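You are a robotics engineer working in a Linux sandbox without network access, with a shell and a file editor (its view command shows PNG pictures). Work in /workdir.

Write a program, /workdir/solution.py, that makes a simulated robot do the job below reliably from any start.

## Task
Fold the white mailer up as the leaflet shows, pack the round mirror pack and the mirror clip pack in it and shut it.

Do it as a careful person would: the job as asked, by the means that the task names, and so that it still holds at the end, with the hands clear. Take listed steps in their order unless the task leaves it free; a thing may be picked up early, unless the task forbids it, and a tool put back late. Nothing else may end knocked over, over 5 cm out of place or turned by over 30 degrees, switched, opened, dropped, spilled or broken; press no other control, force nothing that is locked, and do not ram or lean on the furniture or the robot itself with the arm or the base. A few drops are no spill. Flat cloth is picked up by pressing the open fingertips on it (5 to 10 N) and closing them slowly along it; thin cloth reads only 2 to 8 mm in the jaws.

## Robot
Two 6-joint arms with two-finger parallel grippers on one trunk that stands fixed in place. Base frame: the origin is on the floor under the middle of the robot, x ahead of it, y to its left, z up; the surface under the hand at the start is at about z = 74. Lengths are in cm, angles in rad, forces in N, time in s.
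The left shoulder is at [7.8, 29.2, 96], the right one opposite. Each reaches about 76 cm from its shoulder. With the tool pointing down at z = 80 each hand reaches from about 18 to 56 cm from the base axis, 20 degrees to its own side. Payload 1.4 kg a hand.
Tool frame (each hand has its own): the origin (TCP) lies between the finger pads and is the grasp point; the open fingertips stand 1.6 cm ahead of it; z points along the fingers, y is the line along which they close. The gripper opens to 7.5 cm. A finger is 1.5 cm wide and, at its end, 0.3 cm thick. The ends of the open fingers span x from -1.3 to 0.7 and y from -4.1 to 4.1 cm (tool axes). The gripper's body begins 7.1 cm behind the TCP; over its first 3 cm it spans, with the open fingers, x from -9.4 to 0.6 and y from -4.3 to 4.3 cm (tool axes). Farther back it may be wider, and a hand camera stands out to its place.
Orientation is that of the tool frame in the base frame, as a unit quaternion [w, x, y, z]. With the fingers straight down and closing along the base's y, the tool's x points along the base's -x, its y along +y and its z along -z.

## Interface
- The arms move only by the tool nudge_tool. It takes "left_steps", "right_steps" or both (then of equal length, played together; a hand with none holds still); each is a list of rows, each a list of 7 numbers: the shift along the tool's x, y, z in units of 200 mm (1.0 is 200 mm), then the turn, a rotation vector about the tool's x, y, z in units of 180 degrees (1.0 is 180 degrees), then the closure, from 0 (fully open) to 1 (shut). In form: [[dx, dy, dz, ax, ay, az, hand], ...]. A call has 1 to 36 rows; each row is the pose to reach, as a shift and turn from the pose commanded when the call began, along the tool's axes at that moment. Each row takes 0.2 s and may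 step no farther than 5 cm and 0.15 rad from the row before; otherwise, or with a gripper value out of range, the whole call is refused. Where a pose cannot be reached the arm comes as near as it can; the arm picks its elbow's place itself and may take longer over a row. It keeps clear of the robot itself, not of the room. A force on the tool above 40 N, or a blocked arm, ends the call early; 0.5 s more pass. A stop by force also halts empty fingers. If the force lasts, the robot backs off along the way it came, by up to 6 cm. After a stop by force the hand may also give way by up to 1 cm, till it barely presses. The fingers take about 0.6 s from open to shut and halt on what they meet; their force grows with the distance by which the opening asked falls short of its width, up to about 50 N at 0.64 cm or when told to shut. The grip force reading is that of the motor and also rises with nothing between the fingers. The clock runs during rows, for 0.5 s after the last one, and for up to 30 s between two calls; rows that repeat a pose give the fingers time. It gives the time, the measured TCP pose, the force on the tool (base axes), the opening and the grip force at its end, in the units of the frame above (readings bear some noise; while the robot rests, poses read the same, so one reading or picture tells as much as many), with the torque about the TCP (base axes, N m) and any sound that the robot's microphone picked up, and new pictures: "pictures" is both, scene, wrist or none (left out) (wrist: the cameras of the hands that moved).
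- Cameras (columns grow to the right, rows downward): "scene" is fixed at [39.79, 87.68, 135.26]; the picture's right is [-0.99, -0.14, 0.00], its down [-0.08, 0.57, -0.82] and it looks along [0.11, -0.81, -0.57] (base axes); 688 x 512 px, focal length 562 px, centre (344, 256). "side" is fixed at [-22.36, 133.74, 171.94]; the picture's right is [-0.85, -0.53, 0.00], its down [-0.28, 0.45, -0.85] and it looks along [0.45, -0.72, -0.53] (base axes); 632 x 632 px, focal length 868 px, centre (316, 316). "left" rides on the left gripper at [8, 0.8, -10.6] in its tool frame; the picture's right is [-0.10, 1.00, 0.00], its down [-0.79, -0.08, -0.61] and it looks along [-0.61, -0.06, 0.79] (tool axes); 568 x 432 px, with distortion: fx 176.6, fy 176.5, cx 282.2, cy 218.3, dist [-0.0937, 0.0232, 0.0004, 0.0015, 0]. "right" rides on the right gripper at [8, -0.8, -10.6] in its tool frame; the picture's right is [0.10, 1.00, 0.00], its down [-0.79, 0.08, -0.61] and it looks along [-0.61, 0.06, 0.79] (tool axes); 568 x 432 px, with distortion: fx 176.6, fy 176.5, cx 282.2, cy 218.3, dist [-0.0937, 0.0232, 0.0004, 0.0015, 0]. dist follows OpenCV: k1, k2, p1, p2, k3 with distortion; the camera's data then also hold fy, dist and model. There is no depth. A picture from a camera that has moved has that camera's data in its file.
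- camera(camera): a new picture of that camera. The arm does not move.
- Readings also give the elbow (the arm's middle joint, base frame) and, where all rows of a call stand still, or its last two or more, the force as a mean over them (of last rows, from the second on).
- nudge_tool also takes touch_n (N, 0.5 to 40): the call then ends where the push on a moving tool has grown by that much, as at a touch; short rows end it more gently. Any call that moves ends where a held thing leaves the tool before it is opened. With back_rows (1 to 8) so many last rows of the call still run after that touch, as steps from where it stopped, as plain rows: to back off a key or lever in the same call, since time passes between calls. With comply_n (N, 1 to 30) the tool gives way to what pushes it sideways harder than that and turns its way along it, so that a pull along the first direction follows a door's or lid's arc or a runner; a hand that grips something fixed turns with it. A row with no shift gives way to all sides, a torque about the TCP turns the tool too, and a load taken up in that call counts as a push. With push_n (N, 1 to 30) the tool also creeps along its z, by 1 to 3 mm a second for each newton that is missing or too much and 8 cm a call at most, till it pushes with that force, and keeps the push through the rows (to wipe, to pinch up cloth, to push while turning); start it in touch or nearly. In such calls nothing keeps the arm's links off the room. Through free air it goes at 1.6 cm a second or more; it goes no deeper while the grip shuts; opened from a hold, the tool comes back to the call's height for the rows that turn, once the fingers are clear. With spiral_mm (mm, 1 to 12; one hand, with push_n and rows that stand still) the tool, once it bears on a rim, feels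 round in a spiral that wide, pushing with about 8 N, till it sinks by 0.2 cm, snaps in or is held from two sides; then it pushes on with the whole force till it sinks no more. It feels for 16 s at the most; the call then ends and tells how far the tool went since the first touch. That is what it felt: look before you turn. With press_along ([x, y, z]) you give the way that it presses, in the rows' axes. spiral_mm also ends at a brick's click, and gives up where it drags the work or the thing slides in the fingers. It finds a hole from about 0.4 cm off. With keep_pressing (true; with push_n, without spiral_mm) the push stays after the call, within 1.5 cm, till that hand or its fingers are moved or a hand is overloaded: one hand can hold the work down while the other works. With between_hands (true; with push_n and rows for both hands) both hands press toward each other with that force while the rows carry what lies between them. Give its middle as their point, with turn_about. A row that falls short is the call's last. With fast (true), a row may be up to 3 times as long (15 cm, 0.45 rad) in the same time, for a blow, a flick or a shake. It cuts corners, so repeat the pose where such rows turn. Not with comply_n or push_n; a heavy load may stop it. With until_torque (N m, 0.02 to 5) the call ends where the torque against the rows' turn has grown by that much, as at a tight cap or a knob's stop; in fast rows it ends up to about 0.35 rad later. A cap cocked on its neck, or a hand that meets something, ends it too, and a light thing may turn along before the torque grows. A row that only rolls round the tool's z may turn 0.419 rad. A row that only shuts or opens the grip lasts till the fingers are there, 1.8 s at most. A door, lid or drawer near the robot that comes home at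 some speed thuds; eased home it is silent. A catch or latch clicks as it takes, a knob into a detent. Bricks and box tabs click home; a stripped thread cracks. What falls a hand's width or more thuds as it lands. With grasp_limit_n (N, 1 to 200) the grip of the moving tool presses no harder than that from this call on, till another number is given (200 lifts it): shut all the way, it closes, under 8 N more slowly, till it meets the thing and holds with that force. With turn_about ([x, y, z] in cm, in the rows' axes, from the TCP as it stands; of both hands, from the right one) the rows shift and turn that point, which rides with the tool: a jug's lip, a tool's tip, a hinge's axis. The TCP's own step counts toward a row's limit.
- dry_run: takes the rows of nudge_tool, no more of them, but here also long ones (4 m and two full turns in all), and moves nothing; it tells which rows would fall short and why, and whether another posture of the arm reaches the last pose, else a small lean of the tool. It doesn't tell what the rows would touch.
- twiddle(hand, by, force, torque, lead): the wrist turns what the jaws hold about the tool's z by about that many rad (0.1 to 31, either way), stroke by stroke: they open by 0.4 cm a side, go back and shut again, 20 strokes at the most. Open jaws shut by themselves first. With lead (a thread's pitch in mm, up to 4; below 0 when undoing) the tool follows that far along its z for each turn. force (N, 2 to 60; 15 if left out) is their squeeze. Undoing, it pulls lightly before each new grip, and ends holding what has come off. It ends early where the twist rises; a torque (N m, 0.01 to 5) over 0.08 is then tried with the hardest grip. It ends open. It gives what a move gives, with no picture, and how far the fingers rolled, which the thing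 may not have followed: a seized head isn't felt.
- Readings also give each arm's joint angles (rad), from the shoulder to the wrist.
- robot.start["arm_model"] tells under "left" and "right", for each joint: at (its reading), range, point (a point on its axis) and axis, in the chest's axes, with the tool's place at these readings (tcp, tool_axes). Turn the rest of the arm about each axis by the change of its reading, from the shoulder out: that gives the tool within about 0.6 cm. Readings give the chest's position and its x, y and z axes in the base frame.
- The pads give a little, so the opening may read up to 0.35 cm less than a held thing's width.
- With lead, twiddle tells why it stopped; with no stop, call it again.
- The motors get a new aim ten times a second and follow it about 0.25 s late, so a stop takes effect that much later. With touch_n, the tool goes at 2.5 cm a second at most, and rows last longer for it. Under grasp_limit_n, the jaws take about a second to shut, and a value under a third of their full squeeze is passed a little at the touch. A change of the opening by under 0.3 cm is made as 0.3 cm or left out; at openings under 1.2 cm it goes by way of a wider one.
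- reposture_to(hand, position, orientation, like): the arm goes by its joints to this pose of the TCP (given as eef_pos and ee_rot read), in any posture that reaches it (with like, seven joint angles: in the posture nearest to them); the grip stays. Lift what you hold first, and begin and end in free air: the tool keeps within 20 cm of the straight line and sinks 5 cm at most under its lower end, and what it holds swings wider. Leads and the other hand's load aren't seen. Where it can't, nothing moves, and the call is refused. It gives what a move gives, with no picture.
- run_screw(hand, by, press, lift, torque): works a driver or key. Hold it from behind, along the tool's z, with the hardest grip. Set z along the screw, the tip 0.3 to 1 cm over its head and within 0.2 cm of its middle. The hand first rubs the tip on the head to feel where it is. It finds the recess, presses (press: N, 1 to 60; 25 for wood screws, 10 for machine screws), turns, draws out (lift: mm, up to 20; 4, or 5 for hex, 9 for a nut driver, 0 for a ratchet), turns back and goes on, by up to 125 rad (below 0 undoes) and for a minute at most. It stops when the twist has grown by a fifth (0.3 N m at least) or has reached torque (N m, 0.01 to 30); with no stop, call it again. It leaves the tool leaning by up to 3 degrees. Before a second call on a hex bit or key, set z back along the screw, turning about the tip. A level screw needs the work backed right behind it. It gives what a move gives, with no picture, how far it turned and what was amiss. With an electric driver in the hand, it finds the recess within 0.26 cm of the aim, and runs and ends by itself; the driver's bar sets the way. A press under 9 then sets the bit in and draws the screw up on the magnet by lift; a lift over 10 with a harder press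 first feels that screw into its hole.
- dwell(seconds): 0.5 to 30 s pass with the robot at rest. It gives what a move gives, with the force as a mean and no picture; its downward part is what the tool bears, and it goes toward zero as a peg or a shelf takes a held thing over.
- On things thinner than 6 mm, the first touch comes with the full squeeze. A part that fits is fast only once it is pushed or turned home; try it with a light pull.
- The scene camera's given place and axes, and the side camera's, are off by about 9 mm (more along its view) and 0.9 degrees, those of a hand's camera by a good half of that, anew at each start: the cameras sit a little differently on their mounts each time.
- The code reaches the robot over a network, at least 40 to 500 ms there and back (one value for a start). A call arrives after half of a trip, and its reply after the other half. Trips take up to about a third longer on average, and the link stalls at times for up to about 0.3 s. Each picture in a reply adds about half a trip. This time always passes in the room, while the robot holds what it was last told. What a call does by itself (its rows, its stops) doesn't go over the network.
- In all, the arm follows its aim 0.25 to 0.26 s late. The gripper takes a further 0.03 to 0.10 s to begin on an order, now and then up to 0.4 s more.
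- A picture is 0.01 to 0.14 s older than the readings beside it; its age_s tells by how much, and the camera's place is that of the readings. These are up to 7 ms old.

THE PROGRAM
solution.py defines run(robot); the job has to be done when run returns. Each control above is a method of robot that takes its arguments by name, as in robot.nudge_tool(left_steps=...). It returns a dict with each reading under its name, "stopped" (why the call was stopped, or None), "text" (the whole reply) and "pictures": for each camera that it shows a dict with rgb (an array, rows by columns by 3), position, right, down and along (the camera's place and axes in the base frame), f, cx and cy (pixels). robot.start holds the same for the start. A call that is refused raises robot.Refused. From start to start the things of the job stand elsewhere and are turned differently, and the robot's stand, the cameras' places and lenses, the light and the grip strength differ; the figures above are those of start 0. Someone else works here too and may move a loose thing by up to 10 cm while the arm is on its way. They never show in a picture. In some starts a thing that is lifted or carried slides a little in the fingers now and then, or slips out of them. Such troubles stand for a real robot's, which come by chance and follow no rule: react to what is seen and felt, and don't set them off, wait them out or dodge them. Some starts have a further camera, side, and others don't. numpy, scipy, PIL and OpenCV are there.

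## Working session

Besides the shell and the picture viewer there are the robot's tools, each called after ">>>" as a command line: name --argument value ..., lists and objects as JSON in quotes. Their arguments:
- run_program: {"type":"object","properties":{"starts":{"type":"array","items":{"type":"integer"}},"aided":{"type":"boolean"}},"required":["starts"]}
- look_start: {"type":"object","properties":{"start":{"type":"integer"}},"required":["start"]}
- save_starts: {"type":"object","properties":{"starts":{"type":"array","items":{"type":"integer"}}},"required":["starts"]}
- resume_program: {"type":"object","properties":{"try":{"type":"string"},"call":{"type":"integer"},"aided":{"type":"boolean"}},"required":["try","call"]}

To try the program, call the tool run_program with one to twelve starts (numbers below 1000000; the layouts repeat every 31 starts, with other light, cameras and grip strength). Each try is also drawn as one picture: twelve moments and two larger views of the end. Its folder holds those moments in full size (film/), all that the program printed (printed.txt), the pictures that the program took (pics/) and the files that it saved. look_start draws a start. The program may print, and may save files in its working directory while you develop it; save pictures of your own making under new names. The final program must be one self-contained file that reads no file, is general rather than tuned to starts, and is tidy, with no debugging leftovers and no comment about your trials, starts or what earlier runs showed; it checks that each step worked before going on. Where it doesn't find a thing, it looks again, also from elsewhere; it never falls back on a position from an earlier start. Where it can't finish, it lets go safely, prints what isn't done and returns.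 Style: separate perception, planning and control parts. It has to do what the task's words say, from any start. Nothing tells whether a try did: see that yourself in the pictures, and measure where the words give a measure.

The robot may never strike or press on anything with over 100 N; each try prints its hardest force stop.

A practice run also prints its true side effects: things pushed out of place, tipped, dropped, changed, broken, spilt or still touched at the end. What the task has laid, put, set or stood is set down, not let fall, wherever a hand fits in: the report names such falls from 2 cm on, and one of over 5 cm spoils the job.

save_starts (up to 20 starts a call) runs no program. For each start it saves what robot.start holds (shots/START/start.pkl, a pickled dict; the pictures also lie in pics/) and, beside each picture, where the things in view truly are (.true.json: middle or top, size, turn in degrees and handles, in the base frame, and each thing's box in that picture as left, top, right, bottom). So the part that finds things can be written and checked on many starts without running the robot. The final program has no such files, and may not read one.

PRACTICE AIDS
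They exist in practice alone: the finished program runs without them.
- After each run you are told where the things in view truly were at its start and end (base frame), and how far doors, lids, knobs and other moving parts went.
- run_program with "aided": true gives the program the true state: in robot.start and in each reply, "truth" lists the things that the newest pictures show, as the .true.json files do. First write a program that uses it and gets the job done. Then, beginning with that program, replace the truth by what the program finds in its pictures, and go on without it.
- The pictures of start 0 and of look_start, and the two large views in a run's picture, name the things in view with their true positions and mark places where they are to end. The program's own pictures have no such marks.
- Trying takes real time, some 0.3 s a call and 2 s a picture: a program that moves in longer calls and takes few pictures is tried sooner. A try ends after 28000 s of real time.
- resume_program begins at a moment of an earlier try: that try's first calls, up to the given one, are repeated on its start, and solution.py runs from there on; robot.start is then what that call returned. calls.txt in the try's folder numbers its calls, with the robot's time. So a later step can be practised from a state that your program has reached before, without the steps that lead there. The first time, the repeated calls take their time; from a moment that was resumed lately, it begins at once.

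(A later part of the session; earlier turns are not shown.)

```bash
cd /workdir; ls; wc -l *.py; cat solution.py
```

```text
__pycache__
ctl.py
dev.py
feas.py
fk.py
geo.py
ident.py
lg.sh
mont.py
ops.py
pics
runs
shots
solution.py
start0
t.py
t2.py
t3.py
v
vis.py
  189 ctl.py
  145 dev.py
   24 feas.py
   20 fk.py
  105 geo.py
   36 ident.py
   15 mont.py
  328 ops.py
    8 solution.py
   18 t.py
   20 t2.py
   12 t3.py
   52 vis.py
  972 total
import sys; sys.path.insert(0,'/workdir')
from ops import *
ALL=('side','left','right')
@guard
def run(robot):
    b=Bot2(robot,'/workdir/runs/059_start1/m18.pkl'); b.dry=False; A(**TRAY,l=56,tf=0,llw=96,rlw=98,ok=['l','llw','tf']); b.B=tframe(b,ALL); b.ang['l']=56; b.ang['tf']=0
    pb=touch('left','bw',{'bw':90},(11,0),poke(1,36),0)
    tuckedge(b,pb); b.B=tframe(b,ALL); b.snap('side','c'); b.snap('right','cr'); b.mark('m20')
```

```bash
cd /workdir; cat dev.py geo.py
```

```text
import numpy as np, pickle, os, json
from scipy.spatial.transform import Rotation as Rot
from PIL import Image
np.set_printoptions(precision=2, suppress=True, linewidth=200)
def Rq(q): return Rot.from_quat([q[1],q[2],q[3],q[0]]).as_matrix()
def qR(R):
    x,y,z,w=Rot.from_matrix(R).as_quat(); return [float(w),float(x),float(y),float(z)]
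def rv(v): return Rot.from_rotvec(v).as_matrix()
def Rx(d): return rv([np.radians(d),0,0])
def Ry(d): return rv([0,np.radians(d),0])
def Rz(d): return rv([0,0,np.radians(d)])
def T(R=np.eye(3),p=(0,0,0)):
    M=np.eye(4); M[:3,:3]=R; M[:3,3]=p; return M
def inv(M): return T(M[:3,:3].T,-M[:3,:3].T@M[:3,3])
def ap(M,p): return np.asarray(p,float)@M[:3,:3].T+M[:3,3]
def log(R): return Rot.from_matrix(R).as_rotvec()
DOWN=np.diag([-1.,1,-1])
TIP=np.array([-0.3,0,1.6])
def at(p,R,pt=TIP): return T(R,np.asarray(p,float)-R@np.asarray(pt,float))
def lerp(A,B,s,pt=TIP):
    R=A[:3,:3]@rv(s*log(A[:3,:3].T@B[:3,:3]))
    return at((1-s)*ap(A,pt)+s*ap(B,pt),R,pt)
class Kin:
    def __init__(s,m,chest):
        k=[0,1,3,4,5,6]
        s.q0=np.array(m['at'])[k]; s.rng=np.array(m['range'])[k]; s.pt=np.array(m['point'])[k]+chest
        s.ax=np.array(m['axis'])[k]; s.ax/=np.linalg.norm(s.ax,axis=1)[:,None]
        s.M=T(Rot.from_matrix(np.array(m['tool_axes']).T).as_matrix(),np.array(m['tcp'])+chest)
    def fk(s,q,full=False):
        G=np.eye(4); P=[];A=[]
        for i in range(6):
            P.append(ap(G,s.pt[i])); A.append(G[:3,:3]@s.ax[i])
            R=rv(s.ax[i]*(q[i]-s.q0[i])); G=G@T(R,s.pt[i]-R@s.pt[i])
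        M=G@s.M
        return (M,np.array(P),np.array(A)) if full else M
    def jac(s,q):
        M,P,A=s.fk(q,True); return M,np.vstack([np.cross(A,M[:3,3]-P).T,A.T])
    def ik(s,M,q=None,n=40):
        q=np.array(s.q0 if q is None else q,float); W=np.array([1,1,1,20,20,20.])
        for _ in range(n):
            C,J=s.jac(q); e=np.r_[M[:3,3]-C[:3,3],log(M[:3,:3]@C[:3,:3].T)]*W
            if np.abs(e).max()<.005: break
            J=J*W[:,None]; d=np.linalg.solve(J.T@J+.5*np.eye(6),J.T@e); d*=min(1,.4/np.abs(d).max())
            q=np.clip(q+d,s.rng[:,0],s.rng[:,1])
        return q,float(np.linalg.norm(e))
H=('left','right')
class Bot:
    def __init__(s,robot,state=None):
        s.r=robot; s.last=robot.start; s.f=open('log.txt','w'); s.n=0; s.hist=[]; s.dry=False
        if state is None:
            s.kin={h:Kin(robot.start['arm_model'][h],np.array(robot.start['chest position'])) for h in H}
            s.cmd={h:s.meas(h) for h in H}; s.grip={h:0. for h in H}; s.mem={}
        else:
            s.kin,s.cmd,s.grip,s.mem,s.n=pickle.load(open(state,'rb'))
    def log(s,*a): print(*a,file=s.f,flush=True)
    def mark(s,name):
        pickle.dump((s.kin,s.cmd,s.grip,s.mem,s.n),open(f'{name}.pkl','wb')); s.log('MARK',name,'call',s.n)
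    def meas(s,h): return T(Rq(s.last[h+'_ee_rot']),s.last[h+'_eef_pos'])
    def q(s,h): return np.array(s.last[h+'_joint angles'])[[0,1,3,4,5,6]]
    def force(s,h): return np.array(s.last.get(h+'_mean force',s.last[h+'_wrist_force']))
    def call(s,name,**k):
        r=getattr(s.r,name)(**k); s.n+=1
        if 'left_eef_pos' in r:
            s.last=r
        if r['stopped']: s.log('  STOP',s.n,r['stopped'][:150])
        for l in r['text'].split('\n'):
            if 'sound' in l or 'heard' in l or 'short' in l or 'click' in l: s.log('  TEXT',s.n,l[:200])
        return r
    def go(s,left=None,right=None,step=2.5,turn=.12,hold=0,**kw):
        """each hand: a list of poses or (pose, grip)"""
        way={}
        for h,w in zip(H,(left,right)):
            if w is None: continue
            if not isinstance(w,list): w=[w]
            g=s.grip[h]; o=[(s.cmd[h],g)]
            for x in w:
                if isinstance(x,tuple): g=x[1]; x=x[0]
                o.append((o[-1][0] if x is None else x,g))
            way[h]=o
        n=max(len(w) for w in way.values())
        for w in way.values(): w+= [w[-1]]*(n-len(w))
        rows={h:[] for h in way}
        for i in range(1,n):
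            m=1
            for w in way.values():
                A,B=w[i-1][0],w[i][0]
                m=max(m,np.linalg.norm(A[:3,3]-B[:3,3])/step,np.linalg.norm(log(A[:3,:3].T@B[:3,:3]))/turn)
            m=int(np.ceil(m-1e-6))
            for h,w in way.items():
                for j in range(1,m+1): rows[h].append((lerp(w[i-1][0],w[i][0],j/m),w[i-1][1]+(w[i][1]-w[i-1][1])*j/m))
        for h in rows:
            q=s.q(h)
            for M,g in rows[h]:
                q,e=s.kin[h].ik(M,q)
                if e>.1: s.log('UNREACHABLE',h,ap(M,TIP),q,e); raise RuntimeError('unreachable')
        for h in rows: rows[h]+=[rows[h][-1]]*hold
        N=len(next(iter(rows.values()))); pics=kw.pop('pictures',None)
        for a in range(0,N,36):
            k=dict(kw)
            for h in rows:
                I=inv(s.cmd[h]); k[h+'_steps']=[[*map(float,(I@M)[:3,3]/20),*map(float,log((I@M)[:3,:3])/np.pi),float(np.clip(g,0,1))] for M,g in rows[h][a:a+36]]
            if s.dry:
                d=s.call('dry_run',**{x:k[x] for x in k if x.endswith('_steps')})
                if 'fall short' in d['text']: raise RuntimeError('short')
            if pics and a+36>=N: k['pictures']=pics
            r=s.call('nudge_tool',**k)
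            if r['stopped'] and 'stopped in row' in r['stopped']:
                i=int(r['stopped'].split('stopped in row')[1].split()[0].strip(':,'))-1+a
                for h in rows:
                    A=rows[h][i-1][0] if i>a else s.cmd[h]; B=rows[h][i][0]; d=B[:3,3]-A[:3,3]
                    u=(s.meas(h)[:3,3]-A[:3,3])@d/max(d@d,1e-9)
                    s.cmd[h]=lerp(A,B,u); s.grip[h]=rows[h][i][1]
                break
            for h in rows: s.cmd[h],s.grip[h]=rows[h][min(a+35,N-1)]
        s.hist.append((s.n,{h:(s.cmd[h].copy(),s.meas(h),s.q(h),s.force(h),np.array(s.last[h+'_ft_torque'])) for h in H}))
        return r
    def settle(s,h,M,n=3,tol=.08,gain=1.):
        for _ in range(n):
            e=ap(M,TIP)-ap(s.meas(h),TIP)
            if np.linalg.norm(e)<tol: break
            s.go(**{h:T(p=gain*e)@s.cmd[h]})
    def snap(s,cam,name=None):
        r=s.call('camera',camera=cam); p=r['pictures'][cam]
        if name:
            Image.fromarray(p['rgb']).save(name+'.png')
            pickle.dump(dict(pic=p,truth=r.get('truth'),meas={h:s.meas(h) for h in H},q={h:s.q(h) for h in H},cmd=dict(s.cmd),open={h:s.last[h+'_opening'] for h in H}),open(name+'.pkl','wb'))
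        return r
    def truth(s,cams=('side','scene')):
        t=s.mem.setdefault('truth',{}); new={}
        for c in cams:
            for x in s.call('camera',camera=c)['truth']: new[x['name'].replace('white mailer ','')]=x
        t.update(new); return new
    def angles(s,tag='',cams=('side',)):
        t=s.truth(cams); m=t.get('white mailer',{})
        s.log(tag,s.n,m.get('centre'),m.get('yaw'),m.get('tilt'),{''.join(w[0] for w in k.split()):round(v['now']) for k,v in sorted(t.items()) if 'now' in v and abs(v['now'])>.9})
        return t
    def state(s,h,B=np.eye(4),tag=''):
        I=inv(B); s.log(tag,s.n,h,'cmd',ap(I@s.cmd[h],TIP),'meas',ap(I@s.meas(h),TIP),'rot',np.degrees(I[:3,:3]@log(s.meas(h)[:3,:3]@s.cmd[h][:3,:3].T)).round(1),'F',(I[:3,:3]@s.force(h)).round(1),'open',s.last[h+'_opening'])
def boxframe(truth):
    t={x['name']:x for x in truth}; m=t['white mailer']
    return T(Rz(m['yaw']+90),[m['centre'][0],m['centre'][1],74.])

def ori(yaw=0,az=0,tilt=0):
    """tool turned by yaw about the vertical, then the fingers swung by tilt toward the azimuth az"""
    return Rz(az)@Ry(-tilt)@Rz(-az)@Rz(yaw)@DOWN
from ctl import *
def mirror(p): return [(x,-y) for x,y in p][::-1]
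def sym(p): return p+mirror(p)
EAR=[(6.95,10.5),(13.05,10.5),(12.85,14.2),(11.5,16.65),(7.4,16.65),(6.95,16.3)]
PAN={'base':(None,(0,0),(0,1,0),sym([(6.65,10.83),(-6.65,10.83)])),
 'fw':('base',(-6.65,0),(0,1,0),sym([(-6.65,10.5),(-13.3,10.5),(-13.3,1),(-12.5,.6)])),
 'bw':('base',(6.65,0),(0,-1,0),sym([(13.37,10.5),(6.65,10.5)])),
 'l':('bw',(13.37,0),(0,-1,0),sym([(26.32,9.72),(13.37,9.72)])),
 'tf':('l',(26.32,0),(0,-1,0),sym([(32.5,7),(31.8,8.4),(30.4,9.1),(26.32,9.1)]))}
for s,n in ((1,'l'),(-1,'r')):
    f=(lambda p:p) if s>0 else mirror
    PAN[n+'fe']=('fw',(0,10.5*s),(s,0,0),f([(-x,y) for x,y in EAR][::-1]))
    PAN[n+'be']=('bw',(0,10.5*s),(s,0,0),f(EAR))
    PAN[n+'lw']=('l',(0,9.72*s),(s,0,0),f([(13.75,9.72),(25.75,9.72),(23.7,15.35),(19,15.35),(17,14.1),(15.2,12.6),(14.2,11.3)]))
    PAN[n+'ow']=('base',(0,10.83*s),(s,0,0),f([(-6.75,10.83),(6.75,10.83),(6.75,17.53),(-6.75,17.53)]))
    PAN[n+'wt']=(n+'ow',(0,17.53*s),(s,0,0),f([(-6.35,17.53),(6.35,17.53),(6.35,18.21),(-6.35,18.21)]))
    PAN[n+'iw']=(n+'wt',(0,18.21*s),(s,0,0),f([(-6.35,18.21),(6.35,18.21),(6.1,24.65),(-6.1,24.65)]))
def frames(a):
    F={}
    for k,(par,h,ax,_) in PAN.items():
        R=rv(np.array(ax)*np.radians(a.get(k,0))); c=np.array([*h,.15]); F[k]=(F[par] if par else np.eye(4))@T(R,c-R@c)
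    return F
def hexa(a,b,n=(5,4,9)):
    """box a=(x0,x1,y0,y1,z) lofted to b"""
    o=[]
    for w in np.linspace(0,1,n[2]):
        c=np.array(a)*(1-w)+np.array(b)*w
        o+=[(x,y,c[4]) for x in np.linspace(c[0],c[1],n[0]) for y in np.linspace(c[2],c[3],n[1])]
    return np.array(o)
FING=hexa((-1.05,.45,0,.3,1.6),(-7,.7,0,2.6,-7.1),(7,3,18))
def gripper(h,g):
    w=3.75*(1-g); c=.8 if h=='left' else -.8
    cyl=np.array([(-4.4+3.2*np.cos(t),3.2*np.sin(t),z) for t in np.arange(0,6.28,.4) for z in np.arange(-10,-23,-1.5)])
    return {'f+':FING+[0,w,0],'f-':FING*[1,-1,1]-[0,w,0],'body':hexa((-9.4,.6,-4.3,4.3,-7.1),(-9.4,.6,-4.3,4.3,-10.1),(9,8,3)),'wrist':cyl,
      'cam':np.r_[hexa((7,10.5,c-1.4,c+1.4,-10),(7,10.5,c-1.4,c+1.4,-13.5),(3,3,3)),hexa((-2,8,-.7,.7,-12),(-2,8,-.7,.7,-13.5),(9,2,2))]}
def pdist(P,poly):
    A=np.array(poly); Bv=np.roll(A,-1,0)-A; d=P[:,None,:2]-A; t=np.clip((d*Bv).sum(2)/(Bv*Bv).sum(1),0,1); e=np.linalg.norm(d-t[...,None]*Bv,axis=2).min(1)
    c=((A[:,1]>P[:,None,1])!=(A[:,1]+Bv[:,1]>P[:,None,1]))&(d[...,0]<Bv[:,0]*d[...,1]/np.where(Bv[:,1]==0,1e-9,Bv[:,1])); e[c.sum(1)%2==1]=0
    return np.hypot(e,np.maximum(np.abs(P[:,2]-.15)-.15,0))
def near(h,M,g,a,lim=1.):
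    F=frames(a); o=[]
    for n,P in gripper(h,g).items():
        P=ap(M,P)
        if P[:,2].min()<lim: o.append(f'{n}:table={P[:,2].min():.1f}')
        for k in PAN:
            if k=='base' or (abs(F[k][2,2])>.999 and abs(F[k][2,3])<.05): continue
            d=pdist(ap(inv(F[k]),P),PAN[k][3]).min()
            if d<lim: o.append(f'{n}:{k}={d:.1f}')
    return ' '.join(o)
_st=None
def arms():
    global _st
    if _st is None:
        s=pickle.load(open('/workdir/shots/1/start.pkl','rb')); _st={h:Arm(s['arm_model'][h],np.array(s['chest position'])) for h in H}
    return _st
def reach(h,M,X=36,y=0,yaw=0):
    K=arms()[h]; G=T(Rz(yaw),[X,y,74])@M; best=None
    for r in (0,-1.3,1.3):
        q,e=K.ik(G,K.q0*[0,1,1,0,0,0]+[-.5 if h=='left' else .5,.5,0,.5,0,r],true=False,n=60)
        if best is None or e<best[1]-.01: best=(q,e)
    q,e=best; _,P,_=K.chain(q); m=np.minimum(q-K.rng[:,0],K.rng[:,1]-q)
    return f"{'OK' if e<.1 else 'NO%.1f'%e} q{np.degrees(q).round().astype(int)} ext{np.linalg.norm(P[3]-P[1]):.0f} m{np.degrees(m.min()):.0f}@{m.argmin()} wz{P[3][2]-74:.0f}"
def check(h,p,R,g,a,pt=TIP,X=36,lim=1.,tag=''):
    M=at(p,R,pt); print(tag,np.round(p,1),reach(h,M,X),'|',near(h,M,g,a,lim))
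def tool(z,y):
    z=np.array(z,float)/np.linalg.norm(z); y=np.array(y,float); y=y-z*(y@z); y/=np.linalg.norm(y); return np.c_[np.cross(y,z),y,z]
from scipy.spatial import cKDTree
_G={}
def cloud(K,h,M,g,q):
    k=(h,round(g,1))
    if k not in _G: G=gripper(h,k[1]); _G[k]=(np.vstack(list(G.values())),np.concatenate([[n]*len(v) for n,v in G.items()]))
    P,N=_G[k]; _,J,_=K.chain(q); u=J[4]-ap(M,[-4.35,0,-16.7]); u/=np.linalg.norm(u); L=np.r_[np.linspace(J[4],J[4]+3*u,3),np.linspace(J[4],J[3],4),np.linspace(J[3],J[2],10)]
    return np.r_[ap(M,P),L],np.r_[N,['link']*len(L)],np.r_[np.zeros(len(P)),[3.3]*len(L)]
def apart(b,M=None,g=None):
    M=M or b.cmd; g=g or b.grip
    c=[cloud(b.kin[h],h,M[h],g[h],b.kin[h].ik(M[h],b.mem.get('fq',{}).get(h,b.kin[h].q0),true=False)[0]) for h in H]
    D=np.linalg.norm(c[0][0][:,None]-c[1][0][None],axis=2)-c[0][2][:,None]-c[1][2][None]; i,j=np.unravel_index(D.argmin(),D.shape)
    return round(D.min(),1),str(c[0][1][i]),str(c[1][1][j])

def ikbest(h,G):
    K=arms()[h]; best=None
    for r in (0,-1.3,1.3):
        q,e=K.ik(G,K.q0*[0,1,1,0,0,0]+[-.5 if h=='left' else .5,.5,0,.5,0,r],true=False,n=60)
        if best is None or e<best[1]-.01: best=(q,e)
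    return best
def clash(K,h,G,g,q,B,a,lim=1.,skip=()):
    P,N,r=cloud(K,h,G,g,q); P=ap(inv(B),P); F=frames(a); o={}
    for k in PAN:
        if k=='base' or (abs(F[k][2,2])>.999 and abs(F[k][2,3])<.05): continue
        d=pdist(ap(inv(F[k]),P),PAN[k][3])-r
        for n in set(N[d<lim]):
            if n not in skip: o[f'{n}:{k}']=d[N==n].min()
    for n in set(N[P[:,2]-r<lim])-{'f+','f-'}: o[n+':table']=(P[:,2]-r)[N==n].min()
    W_=ap(B,P)
    if ((W_[:,0]-r<16.5)&(W_[:,2]-r<85)).any(): o['PLATE']=0
    return o
def chk(h,M,g,a,X=39,y=2,lim=1.,skip=()):
    B=T(p=[X,y,74]); G=B@M; K=arms()[h]; q,e=ikbest(h,G); m=np.minimum(q-K.rng[:,0],K.rng[:,1]-q); _,J,_=K.chain(q)
    if e>.1: return 'NO'
    return f"m{np.degrees(m.min()):.0f}@{m.argmin()}"+(' EXT' if np.linalg.norm(J[3]-J[1])>48.5 else '')+''.join(f' {k}={v:.1f}' for k,v in clash(K,h,G,g,q,B,a,lim,skip).items())
def touch(h,k,a,uv,R,g=1,parts=('f+','f-'),inner=False):
    """tip place at which the fingers just touch the outer (or inner) face of panel k"""
    F=frames(a)[k]; G=gripper(h,g); P=np.vstack([G[n] for n in parts]); p=ap(F,[*uv,0]); Q=ap(inv(F)@at(p,R),P)
    m=pdist(Q*[1,1,0]+[0,0,.15],PAN[k][3])<.05
    return p+F[:3,2]*((.3-Q[m,2].min()) if inner else -Q[m,2].max()) if m.any() else p
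```

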